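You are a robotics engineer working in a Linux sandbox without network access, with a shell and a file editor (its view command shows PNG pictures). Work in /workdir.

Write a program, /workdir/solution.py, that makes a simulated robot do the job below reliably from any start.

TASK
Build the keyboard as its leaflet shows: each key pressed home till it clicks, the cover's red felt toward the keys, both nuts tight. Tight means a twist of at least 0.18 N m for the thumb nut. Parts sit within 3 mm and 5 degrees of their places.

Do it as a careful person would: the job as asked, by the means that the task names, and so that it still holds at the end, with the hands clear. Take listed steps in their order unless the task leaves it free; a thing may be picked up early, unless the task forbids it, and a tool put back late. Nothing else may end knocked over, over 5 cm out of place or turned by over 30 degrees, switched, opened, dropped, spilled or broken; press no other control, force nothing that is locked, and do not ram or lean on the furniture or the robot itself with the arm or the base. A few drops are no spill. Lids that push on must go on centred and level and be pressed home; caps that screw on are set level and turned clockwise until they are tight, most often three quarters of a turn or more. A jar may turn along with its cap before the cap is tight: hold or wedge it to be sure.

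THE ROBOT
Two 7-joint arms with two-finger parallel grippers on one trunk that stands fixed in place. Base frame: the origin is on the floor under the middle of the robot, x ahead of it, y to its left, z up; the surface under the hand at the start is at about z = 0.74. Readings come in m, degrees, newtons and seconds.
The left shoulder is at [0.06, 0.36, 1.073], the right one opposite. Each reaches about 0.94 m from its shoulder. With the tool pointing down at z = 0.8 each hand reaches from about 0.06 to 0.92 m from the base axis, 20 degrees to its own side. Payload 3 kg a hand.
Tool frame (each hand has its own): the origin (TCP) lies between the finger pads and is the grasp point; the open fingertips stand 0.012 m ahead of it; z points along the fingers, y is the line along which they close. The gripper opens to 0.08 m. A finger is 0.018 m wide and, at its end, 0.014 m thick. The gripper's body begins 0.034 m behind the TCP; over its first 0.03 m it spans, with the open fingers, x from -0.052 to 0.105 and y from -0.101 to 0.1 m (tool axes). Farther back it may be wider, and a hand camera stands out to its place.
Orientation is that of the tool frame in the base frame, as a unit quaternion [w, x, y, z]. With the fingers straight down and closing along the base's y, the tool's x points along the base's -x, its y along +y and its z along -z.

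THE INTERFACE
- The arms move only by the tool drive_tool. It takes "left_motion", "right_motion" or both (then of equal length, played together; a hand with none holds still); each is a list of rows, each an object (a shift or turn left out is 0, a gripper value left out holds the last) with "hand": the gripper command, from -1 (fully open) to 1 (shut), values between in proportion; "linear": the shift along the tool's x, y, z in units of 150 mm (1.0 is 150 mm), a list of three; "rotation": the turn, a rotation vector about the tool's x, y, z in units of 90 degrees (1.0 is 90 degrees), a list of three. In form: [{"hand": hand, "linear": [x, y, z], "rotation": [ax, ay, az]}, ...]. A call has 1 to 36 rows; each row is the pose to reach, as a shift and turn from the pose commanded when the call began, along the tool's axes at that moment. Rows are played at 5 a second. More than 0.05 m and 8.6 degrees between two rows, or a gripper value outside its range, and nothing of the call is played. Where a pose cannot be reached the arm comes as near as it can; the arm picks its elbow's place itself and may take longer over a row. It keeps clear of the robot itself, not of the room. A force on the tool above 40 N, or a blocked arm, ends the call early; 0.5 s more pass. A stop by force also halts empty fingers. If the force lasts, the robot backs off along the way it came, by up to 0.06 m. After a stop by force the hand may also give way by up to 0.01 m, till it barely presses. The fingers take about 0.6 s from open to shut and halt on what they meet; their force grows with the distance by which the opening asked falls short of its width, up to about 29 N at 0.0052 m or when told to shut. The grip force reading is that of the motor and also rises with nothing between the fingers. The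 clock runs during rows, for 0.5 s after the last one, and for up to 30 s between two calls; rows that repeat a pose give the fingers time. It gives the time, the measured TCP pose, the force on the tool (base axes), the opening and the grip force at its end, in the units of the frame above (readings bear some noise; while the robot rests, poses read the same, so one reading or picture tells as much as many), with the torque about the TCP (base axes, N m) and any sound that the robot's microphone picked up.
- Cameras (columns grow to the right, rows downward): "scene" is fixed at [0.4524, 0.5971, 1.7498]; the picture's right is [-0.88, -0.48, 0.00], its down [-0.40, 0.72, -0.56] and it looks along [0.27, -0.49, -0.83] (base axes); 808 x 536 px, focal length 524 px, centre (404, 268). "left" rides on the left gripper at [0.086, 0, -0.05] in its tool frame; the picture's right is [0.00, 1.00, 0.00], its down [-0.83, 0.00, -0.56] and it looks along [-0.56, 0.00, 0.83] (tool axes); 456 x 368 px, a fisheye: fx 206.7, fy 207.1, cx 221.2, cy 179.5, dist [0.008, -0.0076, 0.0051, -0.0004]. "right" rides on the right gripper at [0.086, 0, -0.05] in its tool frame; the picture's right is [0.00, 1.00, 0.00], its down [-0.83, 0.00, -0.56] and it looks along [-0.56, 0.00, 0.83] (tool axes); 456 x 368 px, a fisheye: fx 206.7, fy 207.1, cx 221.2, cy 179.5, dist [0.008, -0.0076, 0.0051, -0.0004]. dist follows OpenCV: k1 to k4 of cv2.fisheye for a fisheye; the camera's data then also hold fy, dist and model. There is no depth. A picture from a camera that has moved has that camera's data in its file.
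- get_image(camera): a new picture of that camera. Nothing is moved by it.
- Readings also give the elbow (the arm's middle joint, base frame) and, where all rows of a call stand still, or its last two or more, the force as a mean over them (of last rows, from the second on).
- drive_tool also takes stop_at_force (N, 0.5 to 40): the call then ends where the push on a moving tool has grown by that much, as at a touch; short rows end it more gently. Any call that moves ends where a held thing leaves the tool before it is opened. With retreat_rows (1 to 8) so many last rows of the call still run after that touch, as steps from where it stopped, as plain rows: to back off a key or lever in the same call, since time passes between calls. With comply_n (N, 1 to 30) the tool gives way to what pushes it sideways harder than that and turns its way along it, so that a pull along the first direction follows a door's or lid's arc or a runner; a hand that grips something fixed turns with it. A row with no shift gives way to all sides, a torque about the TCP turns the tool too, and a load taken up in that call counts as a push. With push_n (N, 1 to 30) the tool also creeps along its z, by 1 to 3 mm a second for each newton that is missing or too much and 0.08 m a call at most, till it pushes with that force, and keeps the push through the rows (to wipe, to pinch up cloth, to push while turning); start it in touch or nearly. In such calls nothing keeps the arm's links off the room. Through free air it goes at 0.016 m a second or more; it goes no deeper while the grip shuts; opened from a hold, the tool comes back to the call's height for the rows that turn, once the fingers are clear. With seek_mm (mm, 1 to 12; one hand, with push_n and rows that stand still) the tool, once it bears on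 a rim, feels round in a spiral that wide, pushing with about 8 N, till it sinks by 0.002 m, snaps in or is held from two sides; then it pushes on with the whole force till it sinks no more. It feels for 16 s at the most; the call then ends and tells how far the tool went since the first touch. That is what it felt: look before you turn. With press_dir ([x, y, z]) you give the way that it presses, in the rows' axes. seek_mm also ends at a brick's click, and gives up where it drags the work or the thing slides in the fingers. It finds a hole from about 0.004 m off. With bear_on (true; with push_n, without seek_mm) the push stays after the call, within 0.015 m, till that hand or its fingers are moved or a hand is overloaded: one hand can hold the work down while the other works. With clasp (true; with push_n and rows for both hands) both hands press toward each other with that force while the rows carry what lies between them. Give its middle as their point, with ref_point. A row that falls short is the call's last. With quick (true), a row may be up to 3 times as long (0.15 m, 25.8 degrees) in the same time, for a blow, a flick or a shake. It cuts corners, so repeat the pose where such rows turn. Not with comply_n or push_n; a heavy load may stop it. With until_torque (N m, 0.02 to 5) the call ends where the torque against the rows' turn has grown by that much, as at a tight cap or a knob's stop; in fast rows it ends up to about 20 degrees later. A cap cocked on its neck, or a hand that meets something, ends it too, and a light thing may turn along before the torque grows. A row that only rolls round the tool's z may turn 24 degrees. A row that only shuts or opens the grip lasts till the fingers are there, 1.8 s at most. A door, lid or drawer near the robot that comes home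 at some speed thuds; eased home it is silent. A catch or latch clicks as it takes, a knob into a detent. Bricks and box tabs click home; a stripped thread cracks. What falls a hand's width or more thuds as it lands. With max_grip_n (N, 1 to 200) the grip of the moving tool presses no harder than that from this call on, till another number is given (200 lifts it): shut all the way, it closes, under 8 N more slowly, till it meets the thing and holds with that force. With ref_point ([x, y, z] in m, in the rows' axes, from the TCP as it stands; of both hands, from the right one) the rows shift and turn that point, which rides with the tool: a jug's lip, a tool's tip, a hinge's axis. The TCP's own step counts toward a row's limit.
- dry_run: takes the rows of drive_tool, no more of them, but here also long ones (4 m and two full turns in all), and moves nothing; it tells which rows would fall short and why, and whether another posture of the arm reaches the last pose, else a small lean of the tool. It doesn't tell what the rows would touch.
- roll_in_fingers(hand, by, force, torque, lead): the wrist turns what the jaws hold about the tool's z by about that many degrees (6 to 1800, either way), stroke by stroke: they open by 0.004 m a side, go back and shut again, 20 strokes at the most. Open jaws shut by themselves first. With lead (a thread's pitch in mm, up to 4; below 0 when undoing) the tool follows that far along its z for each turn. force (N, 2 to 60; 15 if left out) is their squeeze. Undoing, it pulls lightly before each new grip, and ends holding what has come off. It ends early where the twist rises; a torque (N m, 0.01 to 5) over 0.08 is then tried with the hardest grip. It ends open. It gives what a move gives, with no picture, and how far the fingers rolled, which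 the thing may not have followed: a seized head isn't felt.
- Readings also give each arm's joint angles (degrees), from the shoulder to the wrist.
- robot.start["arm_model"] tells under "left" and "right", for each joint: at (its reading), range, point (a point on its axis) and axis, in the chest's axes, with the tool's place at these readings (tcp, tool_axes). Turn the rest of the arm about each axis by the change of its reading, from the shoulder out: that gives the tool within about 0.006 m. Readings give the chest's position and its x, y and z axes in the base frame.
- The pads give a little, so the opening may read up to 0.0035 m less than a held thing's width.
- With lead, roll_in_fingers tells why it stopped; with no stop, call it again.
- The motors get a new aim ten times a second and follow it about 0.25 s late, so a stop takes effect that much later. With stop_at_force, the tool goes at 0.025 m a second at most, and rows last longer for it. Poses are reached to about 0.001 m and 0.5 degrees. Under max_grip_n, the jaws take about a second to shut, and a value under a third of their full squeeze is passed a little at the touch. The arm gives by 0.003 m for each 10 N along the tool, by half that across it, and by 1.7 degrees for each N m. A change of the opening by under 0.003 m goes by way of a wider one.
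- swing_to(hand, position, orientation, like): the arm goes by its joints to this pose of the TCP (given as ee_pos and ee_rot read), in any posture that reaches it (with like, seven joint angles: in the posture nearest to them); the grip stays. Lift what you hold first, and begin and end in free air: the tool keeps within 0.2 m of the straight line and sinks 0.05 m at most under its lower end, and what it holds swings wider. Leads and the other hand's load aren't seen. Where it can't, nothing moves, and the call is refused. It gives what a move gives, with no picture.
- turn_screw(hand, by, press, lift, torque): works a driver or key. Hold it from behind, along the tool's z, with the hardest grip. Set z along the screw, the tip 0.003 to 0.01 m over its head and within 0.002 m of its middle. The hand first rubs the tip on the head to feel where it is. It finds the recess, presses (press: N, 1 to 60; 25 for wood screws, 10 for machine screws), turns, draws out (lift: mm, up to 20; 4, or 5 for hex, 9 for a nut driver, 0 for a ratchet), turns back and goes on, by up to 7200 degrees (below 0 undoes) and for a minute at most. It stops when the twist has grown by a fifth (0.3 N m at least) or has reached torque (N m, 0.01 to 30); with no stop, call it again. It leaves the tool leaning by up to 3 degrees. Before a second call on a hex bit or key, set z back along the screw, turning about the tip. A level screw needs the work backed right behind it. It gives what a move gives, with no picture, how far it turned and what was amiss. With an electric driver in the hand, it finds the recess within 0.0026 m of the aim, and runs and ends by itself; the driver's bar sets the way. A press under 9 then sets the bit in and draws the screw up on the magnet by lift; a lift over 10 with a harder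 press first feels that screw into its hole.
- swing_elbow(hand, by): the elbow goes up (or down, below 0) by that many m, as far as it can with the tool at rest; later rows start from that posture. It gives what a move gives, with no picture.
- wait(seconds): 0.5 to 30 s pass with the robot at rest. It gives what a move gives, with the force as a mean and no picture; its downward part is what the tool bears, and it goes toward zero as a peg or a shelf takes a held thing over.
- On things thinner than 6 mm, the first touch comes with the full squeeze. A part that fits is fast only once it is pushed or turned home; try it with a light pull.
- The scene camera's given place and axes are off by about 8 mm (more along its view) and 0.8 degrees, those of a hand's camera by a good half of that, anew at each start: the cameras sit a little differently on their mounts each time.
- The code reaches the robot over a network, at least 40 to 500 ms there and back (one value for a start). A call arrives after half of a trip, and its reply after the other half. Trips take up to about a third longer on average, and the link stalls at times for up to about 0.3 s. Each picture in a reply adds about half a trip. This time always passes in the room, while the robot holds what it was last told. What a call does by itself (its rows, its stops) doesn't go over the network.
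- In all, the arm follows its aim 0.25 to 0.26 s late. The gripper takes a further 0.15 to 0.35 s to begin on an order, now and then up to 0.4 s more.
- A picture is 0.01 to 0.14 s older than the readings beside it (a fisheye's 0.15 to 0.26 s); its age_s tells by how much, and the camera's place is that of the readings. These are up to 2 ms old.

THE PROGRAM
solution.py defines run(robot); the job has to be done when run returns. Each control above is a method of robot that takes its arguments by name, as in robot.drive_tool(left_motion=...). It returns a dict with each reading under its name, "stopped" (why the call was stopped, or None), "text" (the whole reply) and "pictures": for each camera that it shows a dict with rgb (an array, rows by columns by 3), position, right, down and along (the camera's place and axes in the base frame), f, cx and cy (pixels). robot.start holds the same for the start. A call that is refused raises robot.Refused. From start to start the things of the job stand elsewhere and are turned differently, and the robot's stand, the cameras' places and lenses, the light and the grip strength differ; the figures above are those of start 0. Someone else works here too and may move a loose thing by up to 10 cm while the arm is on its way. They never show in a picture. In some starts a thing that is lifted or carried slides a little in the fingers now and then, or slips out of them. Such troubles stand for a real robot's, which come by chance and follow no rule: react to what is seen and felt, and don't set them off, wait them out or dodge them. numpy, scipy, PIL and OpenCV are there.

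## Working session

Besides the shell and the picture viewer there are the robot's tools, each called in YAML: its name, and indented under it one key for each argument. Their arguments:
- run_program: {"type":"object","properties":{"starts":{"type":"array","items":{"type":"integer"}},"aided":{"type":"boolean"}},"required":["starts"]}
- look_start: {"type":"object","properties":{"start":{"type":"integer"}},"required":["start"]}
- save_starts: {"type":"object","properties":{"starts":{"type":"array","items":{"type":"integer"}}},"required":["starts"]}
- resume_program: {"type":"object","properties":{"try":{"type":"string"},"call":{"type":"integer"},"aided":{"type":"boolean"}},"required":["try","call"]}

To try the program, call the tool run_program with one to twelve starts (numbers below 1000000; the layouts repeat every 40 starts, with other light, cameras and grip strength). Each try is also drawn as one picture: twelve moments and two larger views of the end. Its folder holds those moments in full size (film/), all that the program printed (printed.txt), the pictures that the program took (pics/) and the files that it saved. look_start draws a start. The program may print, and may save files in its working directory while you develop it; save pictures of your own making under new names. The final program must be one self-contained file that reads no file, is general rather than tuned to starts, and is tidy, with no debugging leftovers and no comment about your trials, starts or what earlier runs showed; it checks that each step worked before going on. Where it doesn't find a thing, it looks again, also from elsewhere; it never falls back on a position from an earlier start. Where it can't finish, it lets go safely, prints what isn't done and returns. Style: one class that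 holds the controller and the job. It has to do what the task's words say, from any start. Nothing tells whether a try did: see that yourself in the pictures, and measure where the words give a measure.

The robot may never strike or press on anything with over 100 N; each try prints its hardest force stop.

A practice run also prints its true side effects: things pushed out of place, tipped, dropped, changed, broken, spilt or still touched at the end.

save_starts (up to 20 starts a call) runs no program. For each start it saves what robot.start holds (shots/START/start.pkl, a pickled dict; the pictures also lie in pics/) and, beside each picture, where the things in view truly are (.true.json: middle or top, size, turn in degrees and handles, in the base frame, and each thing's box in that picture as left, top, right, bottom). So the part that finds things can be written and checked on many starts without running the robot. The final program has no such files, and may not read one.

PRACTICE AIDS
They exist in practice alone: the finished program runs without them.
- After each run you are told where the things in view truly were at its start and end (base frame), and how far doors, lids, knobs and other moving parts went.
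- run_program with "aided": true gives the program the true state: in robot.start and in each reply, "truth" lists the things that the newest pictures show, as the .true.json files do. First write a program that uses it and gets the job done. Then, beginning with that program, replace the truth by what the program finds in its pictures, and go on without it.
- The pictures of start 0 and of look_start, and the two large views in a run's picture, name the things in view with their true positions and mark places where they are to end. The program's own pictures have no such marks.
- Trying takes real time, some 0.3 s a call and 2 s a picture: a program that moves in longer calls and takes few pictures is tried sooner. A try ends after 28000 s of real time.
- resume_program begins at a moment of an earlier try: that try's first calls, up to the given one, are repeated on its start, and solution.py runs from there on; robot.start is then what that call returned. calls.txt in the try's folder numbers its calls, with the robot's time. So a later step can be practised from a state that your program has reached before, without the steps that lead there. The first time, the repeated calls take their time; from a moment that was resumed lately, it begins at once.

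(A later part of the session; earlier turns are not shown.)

```bash
cd /workdir && ls && cat build.sh && wc -l src/*.py && cat src/a_head.py src/b_geom.py src/c_kit.py
```

```text
ba1.py
ba2.py
baseviews.pkl
build.sh
cal.pkl
cal0.pkl
cam.py
core.py
dv.py
eng.py
ex1.py
ex2.py
ex3.py
ex4.py
ex5.py
ex6.py
geo1.py
geo2.py
geo3.py
layouts.pkl
lib0.py
lib1.py
pics
runs
shots
solution.py
src
start0
stats.py
stats2.py
t1.py
t10.py
t11.py
t12.py
t13.py
t14.py
t15.py
t16.py
t17.py
t18.py
t19.py
t2.py
t20.py
t21.py
t3.py
t4.py
t5.py
t6.py
t7.py
t8.py
t9.py
t_fing.py
v
#!/bin/bash
cd /workdir; cat src/[a-z]_*.py > core.py
   23 src/a_head.py
  158 src/b_geom.py
  117 src/c_kit.py
  156 src/d_view.py
   66 src/e_case.py
   83 src/f_find.py
  145 src/g_reach.py
  181 src/h_plan.py
  929 total
"""Builds the one-octave keyboard kit with two arms.

Everything is found with the hand cameras, by fitting solid models of the kit to the pictures.
Poses are 4 x 4 matrices; lengths are in metres, except in the kit's dimensions (mm).
The axes of the case and of every part: x toward the rear, y to the player's left, z up.
"""
import functools
import itertools
from types import SimpleNamespace as Record

import cv2
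import numpy as np
from scipy import ndimage
from scipy.optimize import least_squares
from scipy.spatial import ConvexHull
from scipy.spatial.transform import Rotation

cv2.setNumThreads(1)

MM = 0.001
X, Y, Z = np.eye(3)


# ---------------------------------------------------------------- frames and solids

def unit(v):
    return v / (np.linalg.norm(v, axis=-1, keepdims=True) + 1e-12)


def shift(offset):
    pose = np.eye(4)
    pose[:3, 3] = offset
    return pose


def turn(axis, degrees=1.0):
    """The turn by the rotation vector axis * degrees."""
    pose = np.eye(4)
    pose[:3, :3] = cv2.Rodrigues(np.radians(np.asarray(axis, float) * degrees))[0]
    return pose


def turn_of(pose):
    """The rotation vector of a pose, in degrees."""
    return Rotation.from_matrix(pose[:3, :3]).as_rotvec(degrees=True)


def turn_onto(a, b):
    """The shortest turn that takes direction a onto direction b."""
    normal = np.cross(a, b)
    return turn(unit(normal), np.degrees(np.arctan2(np.linalg.norm(normal), np.dot(a, b))))


def angle(a, b):
    return np.degrees(np.arccos(np.clip(unit(a) @ unit(b), -1, 1)))


def heading(v):
    return np.degrees(np.arctan2(v[1], v[0]))


def wrap(degrees):
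    return (degrees + 180) % 360 - 180


def inverse(pose):
    result = np.eye(4)
    result[:3, :3] = pose[:3, :3].T
    result[:3, 3] = -pose[:3, :3].T @ pose[:3, 3]
    return result


def carry(pose, points):
    return points @ pose[:3, :3].T + pose[:3, 3]


def spun(pose, rotation):
    """The pose, turned about its own origin by a turn given in the outer axes."""
    result = pose.copy()
    result[:3, :3] = rotation[:3, :3] @ pose[:3, :3]
    return result


def gap(a, b):
    """How far two poses are apart: metres and degrees."""
    return np.linalg.norm(a[:3, 3] - b[:3, 3]), np.linalg.norm(turn_of(inverse(a) @ b))


def box(xs, ys, zs):
    return np.array(list(itertools.product(xs, ys, zs)), float) * MM


def drum(x, y, radius, zs, sides=24):
    angles = np.linspace(0, 2 * np.pi, sides, endpoint=False)
    return np.array([(x + radius * np.cos(a), y + radius * np.sin(a), z)
                     for a in angles for z in zs]) * MM


def solid(*pieces, prints=(), spacing=3 * MM):
    """A union of convex pieces, each given by its corners, with points along its edges.

    prints are outlines (lists of corners) drawn on faces that look up.
    """
    planes, edges = [], []
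    for corners in pieces:
        hull = ConvexHull(corners)
        normals = hull.equations[:, :3]
        planes.append(np.unique(hull.equations.round(7), axis=0))
        for face, neighbours in enumerate(hull.neighbors):
            for opposite, other in enumerate(neighbours):
                if other > face and normals[face] @ normals[other] < 0.9999:
                    ends = corners[np.delete(hull.simplices[face], opposite)]
                    edges.append((*ends, normals[face], normals[other]))
    for outline in prints:
        edges += [(a, b, Z, Z) for a, b in zip(outline, outline[1:])]
    points, along, faces, length = [], [], [], []
    for a, b, first, second in edges:
        count = max(1, round(np.linalg.norm(b - a) / spacing))
        points += [a + (b - a) * (i + 0.5) / count for i in range(count)]
        along += [unit(b - a)] * count
        faces += [(first, second)] * count
        length += [np.linalg.norm(b - a) / count] * count
    points, along, faces, length = map(np.array, (points, along, faces, length))
    shape = Record(planes=np.vstack(planes), corners=np.vstack(pieces),
                   starts=np.cumsum([0] + [len(p) for p in planes[:-1]]))
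    bend = np.sum(faces[:, 0] * faces[:, 1], axis=1)
    printed = bend > 0.9999
    real = np.ones(len(points), bool)
    for this, other in ((0, 1), (1, 0)):
        onward = unit(faces[:, other] - bend[:, None] * faces[:, this])
        real &= printed | ~contains(shape, points + (0.3 * onward - 0.02 * faces[:, this]) * MM)
    shape.points, shape.along, shape.faces = points[real], along[real], faces[real]
    shape.length, shape.sharp = length[real], (printed | (bend < 0.5))[real]
    return shape


def assembled(members):
    """One solid made of (solid, pose) members."""
    shape = Record()
    shape.planes = np.vstack([s.planes @ inverse(pose) for s, pose in members])
    counts = np.cumsum([0] + [len(s.planes) for s, _ in members])
    shape.starts = np.concatenate([s.starts + n for (s, _), n in zip(members, counts)])
    for name in ("points", "corners"):
        setattr(shape, name, np.vstack([carry(pose, getattr(s, name)) for s, pose in members]))
    for name in ("along", "faces"):
        setattr(shape, name, np.vstack([getattr(s, name) @ pose[:3, :3].T for s, pose in members]))
    for name in ("length", "sharp"):
        setattr(shape, name, np.concatenate([getattr(s, name) for s, _ in members]))
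    return shape


def distance_to(shape, points):
    """Roughly how far points lie outside a solid; below zero inside."""
    heights = points @ shape.planes[:, :3].T + shape.planes[:, 3]
    return np.maximum.reduceat(heights, shape.starts, axis=1).min(axis=1)


def contains(shape, points):
    return distance_to(shape, points) < 0


def hides(shape, eye, points, margin=-0.05 * MM):
    """Which points the solid, grown by margin, hides from the eye."""
    normals, offsets = shape.planes[:, :3], shape.planes[:, 3] - margin
    near, far = normals @ eye + offsets, points @ normals.T + offsets
    crossing = near / np.where(near == far, 1e-12, near - far)
    enter = np.where(near > 0, np.where(far < 0, crossing, 2.0), 0.0)
    leave = np.where((near <= 0) & (far > 0), crossing, 1.0)
    return (np.maximum.reduceat(enter, shape.starts, axis=1)
            < np.minimum.reduceat(leave, shape.starts, axis=1)).any(axis=1)




def top_of(shape, points):
    """The height of a solid's top over each point's x and y; zero beside it."""
    slope = shape.planes[:, 2]
    levels = -(points[:, :2] @ shape.planes[:, :2].T + shape.planes[:, 3]) / np.where(abs(slope) < 1e-6, 1e-6, slope)
    tops = np.minimum.reduceat(np.where(slope > -1e-6, levels, 9), shape.starts, axis=1)
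    bottoms = np.maximum.reduceat(np.where(slope > -1e-6, -9, levels), shape.starts, axis=1)
    return np.where(tops > bottoms, np.maximum(tops, 0), 0).max(axis=1)
# ---------------------------------------------------------------- the kit, the bench and the hand

def ring(x, y, z, radius):
    points = drum(x, y, radius, [z], sides=12)
    return np.vstack([points, points[:1]])


def rectangle(xs, ys, z):
    return box(xs, ys, [z])[[0, 1, 3, 2, 0]]


def part_kind(family, shade, shape, holds, holes=()):
    """A kind of part. holes are places and normals. A hold is the axis along which the fingers
    close, the sides that they may come from, and the middle and size of the block they grip."""
    low, high = shape.corners.min(axis=0), shape.corners.max(axis=0)
    grid = np.array(list(itertools.product(*np.linspace(low, high, 24).T)))
    return Record(family=family, shade=shade, shape=shape, size=high - low,
                  middle=grid[distance_to(shape, grid) < 1e-6].mean(axis=0),
                  holes=[(np.array(place) * MM, normal) for place, normal in holes],
                  holds=[(axis, sides, np.array(place) * MM, np.array(size) * MM)
                         for axis, sides, place, size in holds])


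def white_key(left_notch, right_notch):
    tail = (-11 + 6.25 * right_notch, 11 - 6.25 * left_notch)
    middle, width = sum(tail) / 2, tail[1] - tail[0]
    places = [(x, middle, width) for x in (-4, 14, 32, 48)] + [(-32, 0, 22), (-49, 0, 22)]
    return part_kind(
        "white", "light", solid(box((-60, -18), (-11, 11), (-9, 9)), box((-19, 60), tail, (-9, 9))),
        holds=[(axis, (side, -side), (x, y, 0), (0, w, 18))
               for axis, side in ((Y, Z), (Z, Y)) for x, y, w in places],
        holes=[((-40, 0, -9), -Z), ((40, middle, -9), -Z)])


def black_key():
    raised = np.vstack([box((-38.3, 22.7), (-5.9, 5.9), [2.6]), box((-32, 22.7), (-4.8, 4.8), [14.7])])
    return part_kind(
        "black", "dark", solid(box((-38.3, 38.5), (-5.9, 5.9), (-15, 2.7)), raised),
        holds=[(axis, (side, -side), (x, 0, 0), (0, 11, 30))
               for axis, side in ((Y, Z), (Z, Y)) for x in (-4, -21, 12)]
        + [(X, (Y, -Y), (0, 0, z), (77, 12, 0)) for z in (-6, -2, -10)]
        + [(X, (Z, -Z), (0, y, -6), (77, 0, 18)) for y in (0, -4, 4)])


def cover():
    return part_kind(
        "cover", "dark", solid(box((-24, 24), (-95.5, 95.5), (-5, 5)), prints=[ring(8, y, 5, 3) for y in STUDS]),
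        holds=[(X, (Z,), (0, y, 0), (48, 0, 10)) for y in (23.5, 0, -25, 50, -45, 82, -66)],
        holes=[((8, y, 5), Z) for y in STUDS])


def thumb_nut():
    shape = solid(drum(0, 0, 13, (-1.5, 6.5)), drum(0, 0, 6.5, (-6.5, -1.4), sides=16),
                  prints=[ring(0, 0, 6.5, 2.7)])
    return part_kind("nut", "light", shape, holds=[(Y, (Z, -Z), (x, 0, 2.5), (0, 26, 8)) for x in (0, -3, 3)]
                     + [(Y, (X, -X), (0, 0, 2.5), (0, 26, 0))])


def pin(x, y):
    return np.vstack([drum(x, y, 2.3, (-1, 6.4), sides=8), drum(x, y, 1.1, [9.4], sides=8)])


PALM = np.vstack([box((-16, 19), (-98, 98), [-35]), box((-26, 26), (-102, 102), [-75]),
                  box((-32, 32), (-102, 102), (-100, -128))])
HAND_BODY = [PALM, box((-52, -20), (-18, 18), (-85, -45)), drum(0, 0, 55, (-290, -128), sides=8),
             np.vstack([box([x], (-16, 16), [z]) for x, z in ((101, -54), (79, -66), (115, -76), (93, -90))])]


def fingers(opening_mm):
    """Both fingers' pieces, in the tool frame like the body with its camera and wrist."""
    pieces = []
    for side in (-1, 1):
        inner, step, tip, knuckle = side * (opening_mm / 2 + np.array([0, 3, 14, 26]))
        pieces += [box((-9, 9), (inner, tip), (-7, 12.4)),
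                   np.vstack([box((-9, 9), (step, tip), [-6]), box((-11, 11), (step, knuckle), (-28, -35))])]
    return pieces


@functools.cache
def hand_in_view(opening_mm):
    return solid(PALM, *fingers(opening_mm), spacing=1)


STUDS = (70.5, -70.5)
WHITE_ROW = [(82.25 - 23.5 * i, notch) for i, notch in enumerate(
    ["right", "both", "left", "right", "both", "both", "left", "no"])]
BLACK_ROW = (70.5, 47, 0, -23.5, -47)
KINDS = {"right-notch key": white_key(0, 1), "both-notch key": white_key(1, 1),
         "left-notch key": white_key(1, 0), "no-notch key": white_key(0, 0),
         "black key": black_key(), "cover": cover(), "nut": thumb_nut()}

# The leaflet's steps in their order: each a kind of part and its seat in the case.
STEPS = ([(f"{notch}-notch key", shift(np.array([0, y, 9]) * MM)) for y, notch in WHITE_ROW]
         + [("black key", shift(np.array([21.5, y, 15]) * MM)) for y in BLACK_ROW]
         + [("cover", shift(np.array([70, 0, 23]) * MM))]
         + [("nut", shift(np.array([78, y, 34.5]) * MM)) for y in STUDS])

PIN_PLACES = np.array(
    [(0, y) + place[:2] / MM for y, notch in WHITE_ROW for place, _ in KINDS[f"{notch}-notch key"].holes]
    + [(x, y) for y in BLACK_ROW for x in (-0.5, 51.5)])
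CASE_PIECES = [box((-65.8, 94), (-106, 150), (-14, -0.3)), box((-65.8, 94), (95.7, 150), (-14, 8)),
               box((-65.8, 94), (-106, -95.7), (-14, 8)), box((61.8, 94), (-95.5, 95.5), (-14, 17.8)),
               *[drum(78, y, 2.7, (17, 39), sides=8) for y in STUDS]]
CASE = solid(*CASE_PIECES, *[pin(x, y) for x, y in PIN_PLACES],
             prints=[rectangle((41, 55), ys, 8.6) for ys in ((103.5, 120.7), (125.3, 142.5))]
             + [rectangle((-60.8, 89.5), (99, 147), 8.6), box([-60], (-95.5, 95.5), [-0.2])])

# The bench, in the axes of the case: the board under it and the leaflet stand behind it.
TABLE_Z, BOARD_Z, CASE_Z = 0.74, 0.752, 0.766
BOARD = solid(box((-161, 179.5), (-368.7, 411.3), (-26, -14)), spacing=10 * MM)
LEDGE_X, LEDGE_Z = 189 * MM, (55 * MM, 77 * MM)
BRACKETS = [box((189, 380), (y - 9, y + 9), (-26, 60)) for y in (-569, -179, 221, 611)]
STAND = solid(np.vstack([box([x], (-578, 620), [z]) for x, z in ((189, 55), (189, 77), (355, 336), (380, 55))]),
              *BRACKETS, spacing=1)
FURNITURE = solid(box((-161, 179.5), (-368.7, 411.3), (-26, -14)), *BRACKETS, spacing=1)
TABLE_TOP = ((-0.40, 0.26), (-0.555, 0.595))
CASE_BULK = solid(*CASE_PIECES, box((-43, 55), (-88, 88), (-1, 9.5)), spacing=1)
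```

```bash
cd /workdir && cat src/d_view.py src/e_case.py src/f_find.py
```

```text
# ---------------------------------------------------------------- pictures and model fitting

def camera_pose(picture):
    """A camera's pose as the robot gives it."""
    left, _, right = np.linalg.svd(np.array([picture[k] for k in ("right", "down", "along")]).T)
    pose = shift(picture["position"])
    pose[:3, :3] = left @ right
    return pose


def make_view(picture, mount, tool, opening):
    """A hand camera's picture, with the mask of the pixels that the hand itself leaves free."""
    view = Record(rgb=cv2.GaussianBlur(picture["rgb"].astype(np.float32), (0, 0), 0.6),
                  focal=np.array([picture["f"], picture["fy"]]), dist=np.array(picture["dist"]),
                  centre=np.array([picture["cx"], picture["cy"]]), tool=tool,
                  given=camera_pose(picture), pose=camera_pose(picture) @ mount)
    rows, columns = view.rgb.shape[:2]
    view.pixels = np.dstack(np.meshgrid(np.arange(0, columns, 2), np.arange(0, rows, 2)))
    ends = carry(inverse(tool), view.pose[:3, 3] + rays(view, view.pixels.reshape(-1, 2)))
    eye = (inverse(tool) @ view.pose)[:3, 3]
    hand = hand_in_view(round(opening / MM))
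    free = ~hides(hand, eye, ends, 1.5 * MM).reshape(view.pixels.shape[:2])
    free &= np.linalg.norm(view.pixels - view.centre, axis=2) < 0.48 * columns
    view.free = ndimage.binary_erosion(free).astype(np.float32)
    return view


def stretch(view, theta):
    return 1 + sum(k * theta ** (2 * i + 2) for i, k in enumerate(view.dist))


def project(view, points):
    local = (points - view.pose[:3, 3]) @ view.pose[:3, :3]
    radius = np.hypot(local[..., 0], local[..., 1]) + 1e-12
    theta = np.minimum(np.arctan2(radius, local[..., 2]), 1.6)
    return local[..., :2] * (theta * stretch(view, theta) / radius)[..., None] * view.focal + view.centre


def rays(view, pixels):
    flat = (pixels - view.centre) / view.focal
    radius = np.linalg.norm(flat, axis=-1, keepdims=True) + 1e-12
    theta = radius / stretch(view, radius / stretch(view, radius))
    return np.concatenate([flat * np.sin(theta) / radius, np.cos(theta)], -1) @ view.pose[:3, :3].T


def sample(image, pixels):
    """An image's values at pixels given as rows x columns x 2; zero outside it."""
    return cv2.remap(image, pixels.astype(np.float32), None, cv2.INTER_LINEAR)


def sample_half(image, pixels):
    """The same for a map of half the picture's size, at pixels in an array of any shape."""
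    flat = pixels.reshape(len(pixels), -1, 2) / 2
    return sample(image, flat).reshape(pixels.shape[:-1]) if pixels.size else np.zeros(0)


def visible_edges(view, shape, pose, blockers=(), rim_only=False):
    """The points on a solid's edges that a view shows, with their ways across the edge."""
    eye = carry(inverse(pose), view.pose[:3, 3])
    facing = np.einsum("nfi,ni->nf", shape.faces, shape.points - eye) < 0
    rim = facing[:, 0] != facing[:, 1]
    chosen = np.flatnonzero(rim if rim_only else rim | (facing[:, 0] & shape.sharp))
    chosen = chosen[sample_half(view.free, project(view, carry(pose, shape.points[chosen]))) > 0.9]
    local = shape.points[chosen]
    across = np.cross(unit(local - eye), shape.along[chosen])
    seen_length = shape.length[chosen] * np.linalg.norm(across, axis=1)
    outward = np.sum(across * shape.faces[chosen].sum(axis=1), axis=1) >= 0
    across = unit(across) * np.where(outward, 1, -1)[:, None]
    keep = ~hides(shape, eye, local)
    if rim_only:
        keep &= ~hides(shape, eye, eye + 2 * (local + 0.5 * MM * across - eye))
    points = carry(pose, local)
    for other, where in blockers:
        back = inverse(where)
        keep &= ~hides(other, carry(back, view.pose[:3, 3]), carry(back, points), 0.8 * MM)
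    pixel = np.linalg.norm(local - eye, axis=1) / view.focal[0]
    return Record(points=points[keep], across=across[keep] @ pose[:3, :3].T, pixel=pixel[keep],
                  along=shape.along[chosen][keep] @ pose[:3, :3].T,
                  weight=np.minimum(seen_length / pixel, 4)[keep])


def lines_across(view, edges, offsets, aside=0.0):
    """Pixels on short lines across the edges; offsets and aside are in pixels."""
    middle = edges.points + aside * edges.pixel[:, None] * edges.along
    start = project(view, middle)
    step = project(view, middle + edges.pixel[:, None] * edges.across) - start
    return start[:, None] + offsets[:, None] * step[:, None]


def contrast(view, edges, reach):
    """How strong an edge (0 to 1) the picture has at offsets of up to reach pixels."""
    offsets = np.arange(-reach - 0.75, reach + 0.76, 0.25)
    colours = sum(sample(view.rgb, lines_across(view, edges, offsets, aside))
                  for aside in (-1.2, 0, 1.2)) / 3
    slope = np.linalg.norm(colours[:, 6:] - colours[:, :-6], axis=2)
    level = colours.mean(axis=(1, 2))[:, None]
    return offsets[3:-3], slope / (slope + 4 + 0.08 * level)


def boundary(shade):
    """A measure like contrast, for where the evidence of a part of this shade ends."""
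    def measure(view, edges, reach):
        offsets = np.arange(-reach - 4, reach + 4.1)
        sums = np.cumsum(sample_half(view.evidence[shade], lines_across(view, edges, offsets)), axis=1)
        step = (2 * sums[:, 4:-4] - sums[:, :-8] - sums[:, 8:]) / 8
        return offsets[4:-4] + 0.5, np.maximum(step, 0)
    return measure


def moved(pose, step, axes):
    """The pose, shifted and turned about its origin by a step (m, degrees) in the given axes."""
    return shift(axes @ step[:3]) @ spun(pose, turn(axes @ step[3:]))


def fit(views, shape, pose, slack, reaches, blockers=(), measure=contrast, axes=np.eye(3), prior=None):
    """Moves a solid till its edges lie on those in the pictures.

    slack is how far it may lie from the prior pose, along (mm) and about (degrees) the axes.
    reaches gives for each round how many pixels far an edge is looked for.
    """
    prior = pose if prior is None else prior
    stiffness = np.diag(1 / (np.array(slack) * [MM, MM, MM, 1, 1, 1]) ** 2)
    for reach in reaches:
        rows, misses, weights = [np.zeros((0, 6))], [[]], [[]]
        for view in views:
            edges = visible_edges(view, shape, pose, blockers, rim_only=measure is not contrast)
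            if len(edges.points):
                offsets, strength = measure(view, edges, reach)
                peaks = strength * (strength == ndimage.maximum_filter1d(strength, 3))
                peaks[:, [0, -1]] = 0
                best = np.argmax(peaks * np.exp(-0.5 * (offsets / reach) ** 2), axis=1)
                lever = np.radians(np.cross(edges.points - pose[:3, 3], edges.across))
                rows.append(np.hstack([edges.across @ axes, lever @ axes]) / edges.pixel[:, None])
                misses.append(offsets[best])
                weights.append(edges.weight * peaks[np.arange(len(best)), best] ** 2)
        rows, misses, weights = map(np.concatenate, (rows, misses, weights))
        pull = np.concatenate([(prior[:3, 3] - pose[:3, 3]) @ axes, turn_of(prior @ inverse(pose)) @ axes])
        step = np.zeros(6)
        for spread in reach * np.array([1, 0.5, 0.3, 0.3]):
            weighted = rows.T * (0.15 * weights / (1 + ((rows @ step - misses) / spread) ** 2) ** 2)
            step = np.linalg.solve(weighted @ rows + stiffness, weighted @ misses + stiffness @ pull)
        pose = moved(pose, step, axes)
    return pose


def support(views, shape, pose, blockers=()):
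    """The share of a solid's visible edges that the pictures bear out, and their length in pixels."""
    borne, length = 0.0, 1e-6
    for view in views:
        edges = visible_edges(view, shape, pose, blockers)
        if len(edges.points):
            offsets, strength = contrast(view, edges, 2)
            near = strength[:, abs(offsets) <= 0.75].max(axis=1)
            borne += edges.weight @ (near * (near >= 0.97 * strength.max(axis=1)))
            length += edges.weight.sum()
    return borne / length, length


# ---------------------------------------------------------------- the case and the cameras' mounts

def plan_grid(middle, half_x, half_y, cell):
    """Points (rows along x, columns along y) on a level rectangle."""
    xs, ys = (np.arange(-round(h / cell), round(h / cell) + 1) * cell for h in (half_x, half_y))
    return np.dstack([*np.meshgrid(xs, ys, indexing="ij"), np.zeros((len(xs), len(ys)))]) + middle


def spot_case(view, middle, half_x, half_y):
    """Where the case's brass pins and red rim fit a picture best, and how well (up to 1)."""
    red, green, blue = np.log(view.rgb + 8).transpose(2, 0, 1)
    free = cv2.resize(view.free, red.shape[::-1])
    brass = cv2.morphologyEx(np.minimum(red, green + 0.15) - blue, cv2.MORPH_TOPHAT, np.ones((13, 13)))
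    cues = np.dstack([np.clip(brass / 0.3 - 0.3, 0, 1),
                      np.clip((red - green - 0.15) / 0.15, 0, 1) * (green < blue + 0.2)]) * free[..., None]
    cell = 2 * MM
    grid = plan_grid(middle + 4 * MM * Z, half_x + 0.17, half_y + 0.17, cell)
    seen = cv2.GaussianBlur(sample(cues.astype(np.float32), project(view, grid)), (0, 0), 1)
    best = Record(score=-1)
    for yaw in range(-20, 21, 2):
        x, y, _ = (plan_grid(np.zeros(3), 0.17, 0.17, cell) @ turn(Z, yaw)[:3, :3] / MM).transpose(2, 0, 1)
        bed = (abs(x) < 60) & (abs(y) < 95)
        panel = (abs(x - 15) < 75) & (abs(y - 123) < 24)
        rim = (x > -68) & (x < 94) & (y > -108) & (y < 151) & ~bed & ~panel & ((x < 0) | (abs(y) > 95))
        pins = np.any([np.hypot(x - a, y - b) < 3 for a, b in PIN_PLACES], axis=0)
        score = sum(cv2.matchTemplate(seen[..., i].copy(), (mark / mark.sum() - bed / bed.sum()).astype(np.float32),
                                      cv2.TM_CCORR) * weight for i, mark, weight in ((0, pins, 1.0), (1, rim, 0.4)))
        row, column = np.unravel_index(score.argmax(), score.shape)
        if score.max() > best.score:
            place = grid[row + len(x) // 2, column + len(x) // 2] - 4 * MM * Z
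            best = Record(score=score.max(), pose=shift(place) @ turn(Z, yaw))
    return best


def sight_case(view, guess):
    """The case's pose in a picture from a camera that may sit well off its given place."""
    start = spot_case(view, guess[:3, 3], 0.03, 0.03).pose
    toward = unit(view.pose[:3, 3] - start[:3, 3]) * MM
    poses = [fit([view], CASE, shift(toward * d) @ start, (15, 15, 15, 2, 2, 2), (6, 5, 4, 3, 3, 2, 1.5))
             for d in (-10, 0, 10)]
    return max(((support([view], CASE, pose)[0], pose) for pose in poses), key=lambda found: found[0])


def solve_mounts(sightings, case):
    """The case's pose and each camera's offset from its given pose.

    A sighting holds a hand, its camera's given pose, and the case's pose as that camera saw it.
    """
    def small(values):
        return shift(values[:3] * MM) @ turn(values[3:])

    def unpack(values):
        return case @ small(values[:6]), {"left": small(values[6:12]), "right": small(values[12:])}

    def misses(values):
        pose, mounts = unpack(values)
        rows = [[(pose[2, 3] - CASE_Z) / (0.7 * MM)], pose[:2, 2] / 0.001,
                values[6:] / np.tile([5, 5, 8, 0.5, 0.5, 0.5], 2)]
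        for hand, given, seen in sightings:
            error = inverse(pose) @ given @ mounts[hand] @ seen
            rows += [error[:3, 3] / (0.7 * MM), turn_of(error) / 0.3]
        return np.concatenate(rows)

    return unpack(least_squares(misses, np.zeros(18), loss="soft_l1", f_scale=2).x)


# ---------------------------------------------------------------- finding the loose parts

def ramp(values, low, high):
    return np.clip((values - low) / (high - low), 0, 1)


def plain_colour(colours, mask):
    """The colour that a plain surface has all over a picture, whatever lies on it."""
    plain = np.median(colours[mask], axis=0) + 0 * colours
    for blur, tolerance in ((40, 0.2), (20, 0.12), (9, 0.08)):
        weight = (mask * np.exp(-(abs(colours - plain).max(axis=2) / tolerance) ** 4)).astype(np.float32)
        total = cv2.GaussianBlur((colours - plain) * weight[..., None], (0, 0), blur)
        plain = plain + total / (cv2.GaussianBlur(weight, (0, 0), blur)[..., None] + 0.03)
    return plain


def weigh_evidence(view, case, built):
    """Adds to a view the maps of where it shows something light or dark on the board or the table."""
    colours = np.log(view.rgb[::2, ::2] + 6)
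    local = inverse(case) @ view.pose
    eye, directions = local[:3, 3], rays(view, view.pixels.reshape(-1, 2)) @ case[:3, :3]
    top, foot = (eye + directions * (case[2, 3] - height + eye[2]) / np.maximum(-directions[:, 2:], 0.05)
                 for height in (BOARD_Z, TABLE_Z))
    usable = (directions[:, 2] < -0.25) & ~hides(STAND, eye, foot, 3 * MM) & ~hides(built, eye, top, 2.5 * MM)
    for axis, (low, high) in enumerate(TABLE_TOP):
        usable &= (foot[:, axis] > low) & (foot[:, axis] < high)
    usable = usable.reshape(view.free.shape) & (view.free > 0.5)
    board = usable & (distance_to(BOARD, top - 5 * MM * Z) < -1.5 * MM).reshape(usable.shape)
    table = usable & ~hides(BOARD, eye, foot, 2 * MM).reshape(usable.shape)
    view.known = (board | table).astype(np.float32)
    light, dark = np.zeros((2, *usable.shape), np.float32)
    if board.sum() > 200:
        lighter = (colours - plain_colour(colours, board)).mean(axis=2)
        light += board * ramp(lighter, 0.06, 0.22)
        dark += board * ramp(lighter, -0.15, -0.4)
    if table.sum() > 200:
        change = colours - plain_colour(colours, table)
        paler, lighter = change @ np.array([0.5, -1, 0.5], np.float32), change.mean(axis=2)
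        other = np.maximum(ramp(paler, 0.04, 0.11), ramp(abs(lighter + 0.1), 0.5, 0.7))
        light += table * other * ramp(lighter, 0.1, 0.35)
        dark += table * other * ramp(lighter, 0.45, 0.25)
    view.evidence = {"light": light, "dark": dark}


def settle(kind, pose, ground):
    """The pose in which a part comes to rest when let down onto the ground (a height function)."""
    tilts = np.array(list(itertools.product(np.linspace(-1, 1, 13), repeat=2)))
    for span in (0.25, 0.12, 0.03, 0.006):
        middle, points = carry(pose, kind.middle), carry(pose, kind.shape.points)
        lifts = (ground(points) - points[:, 2] - span * tilts @ (points - middle)[:, :2].T).max(axis=1)
        best = np.argmin(lifts + span * MM * np.linalg.norm(tilts, axis=1))
        tip = turn(np.degrees(span * np.cross([*tilts[best], 0], Z)))
        pose = shift(middle + lifts[best] * Z) @ tip @ shift(-middle) @ pose
    return pose


def likely_places(views, family, grid, heights, taken):
    """How much each cell of a grid looks like the middle of a part, and the part's likely heading."""
    length, inner, outer, shade = {"white": (116, 12, 30, "light"), "black": (72, 10, 38, "dark"),
                                   "cover": (186, 42, 58, "dark"), "nut": (17, 14, 32, "light")}[family]
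    seen = heights[shade] * ~taken
    x, y, _ = (plan_grid(np.zeros(3), *[(length / 2 + 16) * MM] * 2, 2 * MM) / MM).transpose(2, 0, 1)
    scores = []
    for yaw in np.radians(np.arange(0, 180, 6)):
        along, across = abs(x * np.cos(yaw) + y * np.sin(yaw)), abs(y * np.cos(yaw) - x * np.sin(yaw))
        inside = (along < length / 2) & (across < inner / 2)
        around = (along < length / 2 + 14) & (across < outer / 2 + 8) & ((along > length / 2 + 6) | (across > outer / 2))
        scores.append(cv2.filter2D(seen, -1, (inside / inside.sum() - 0.6 * around / around.sum()).astype(np.float32)))
    return np.max(scores, axis=0), 6 * np.argmax(scores, axis=0)


def evidence_from_above(views, points):
    """What the views together say about points just over the ground; near views count most."""
    totals, weights = {"light": 0, "dark": 0}, 1e-9
    for view in views:
        pixels = project(view, points) / 2
        offsets = view.pose[:3, 3] - points
        weight = (offsets[..., 2] / np.sum(offsets ** 2, axis=-1)) ** 4
        weights = weights + weight * sample(view.known, pixels)
        totals = {shade: total + weight * sample(view.evidence[shade], pixels) for shade, total in totals.items()}
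    return {shade: (total / (weights + 1)).astype(np.float32) for shade, total in totals.items()}
```

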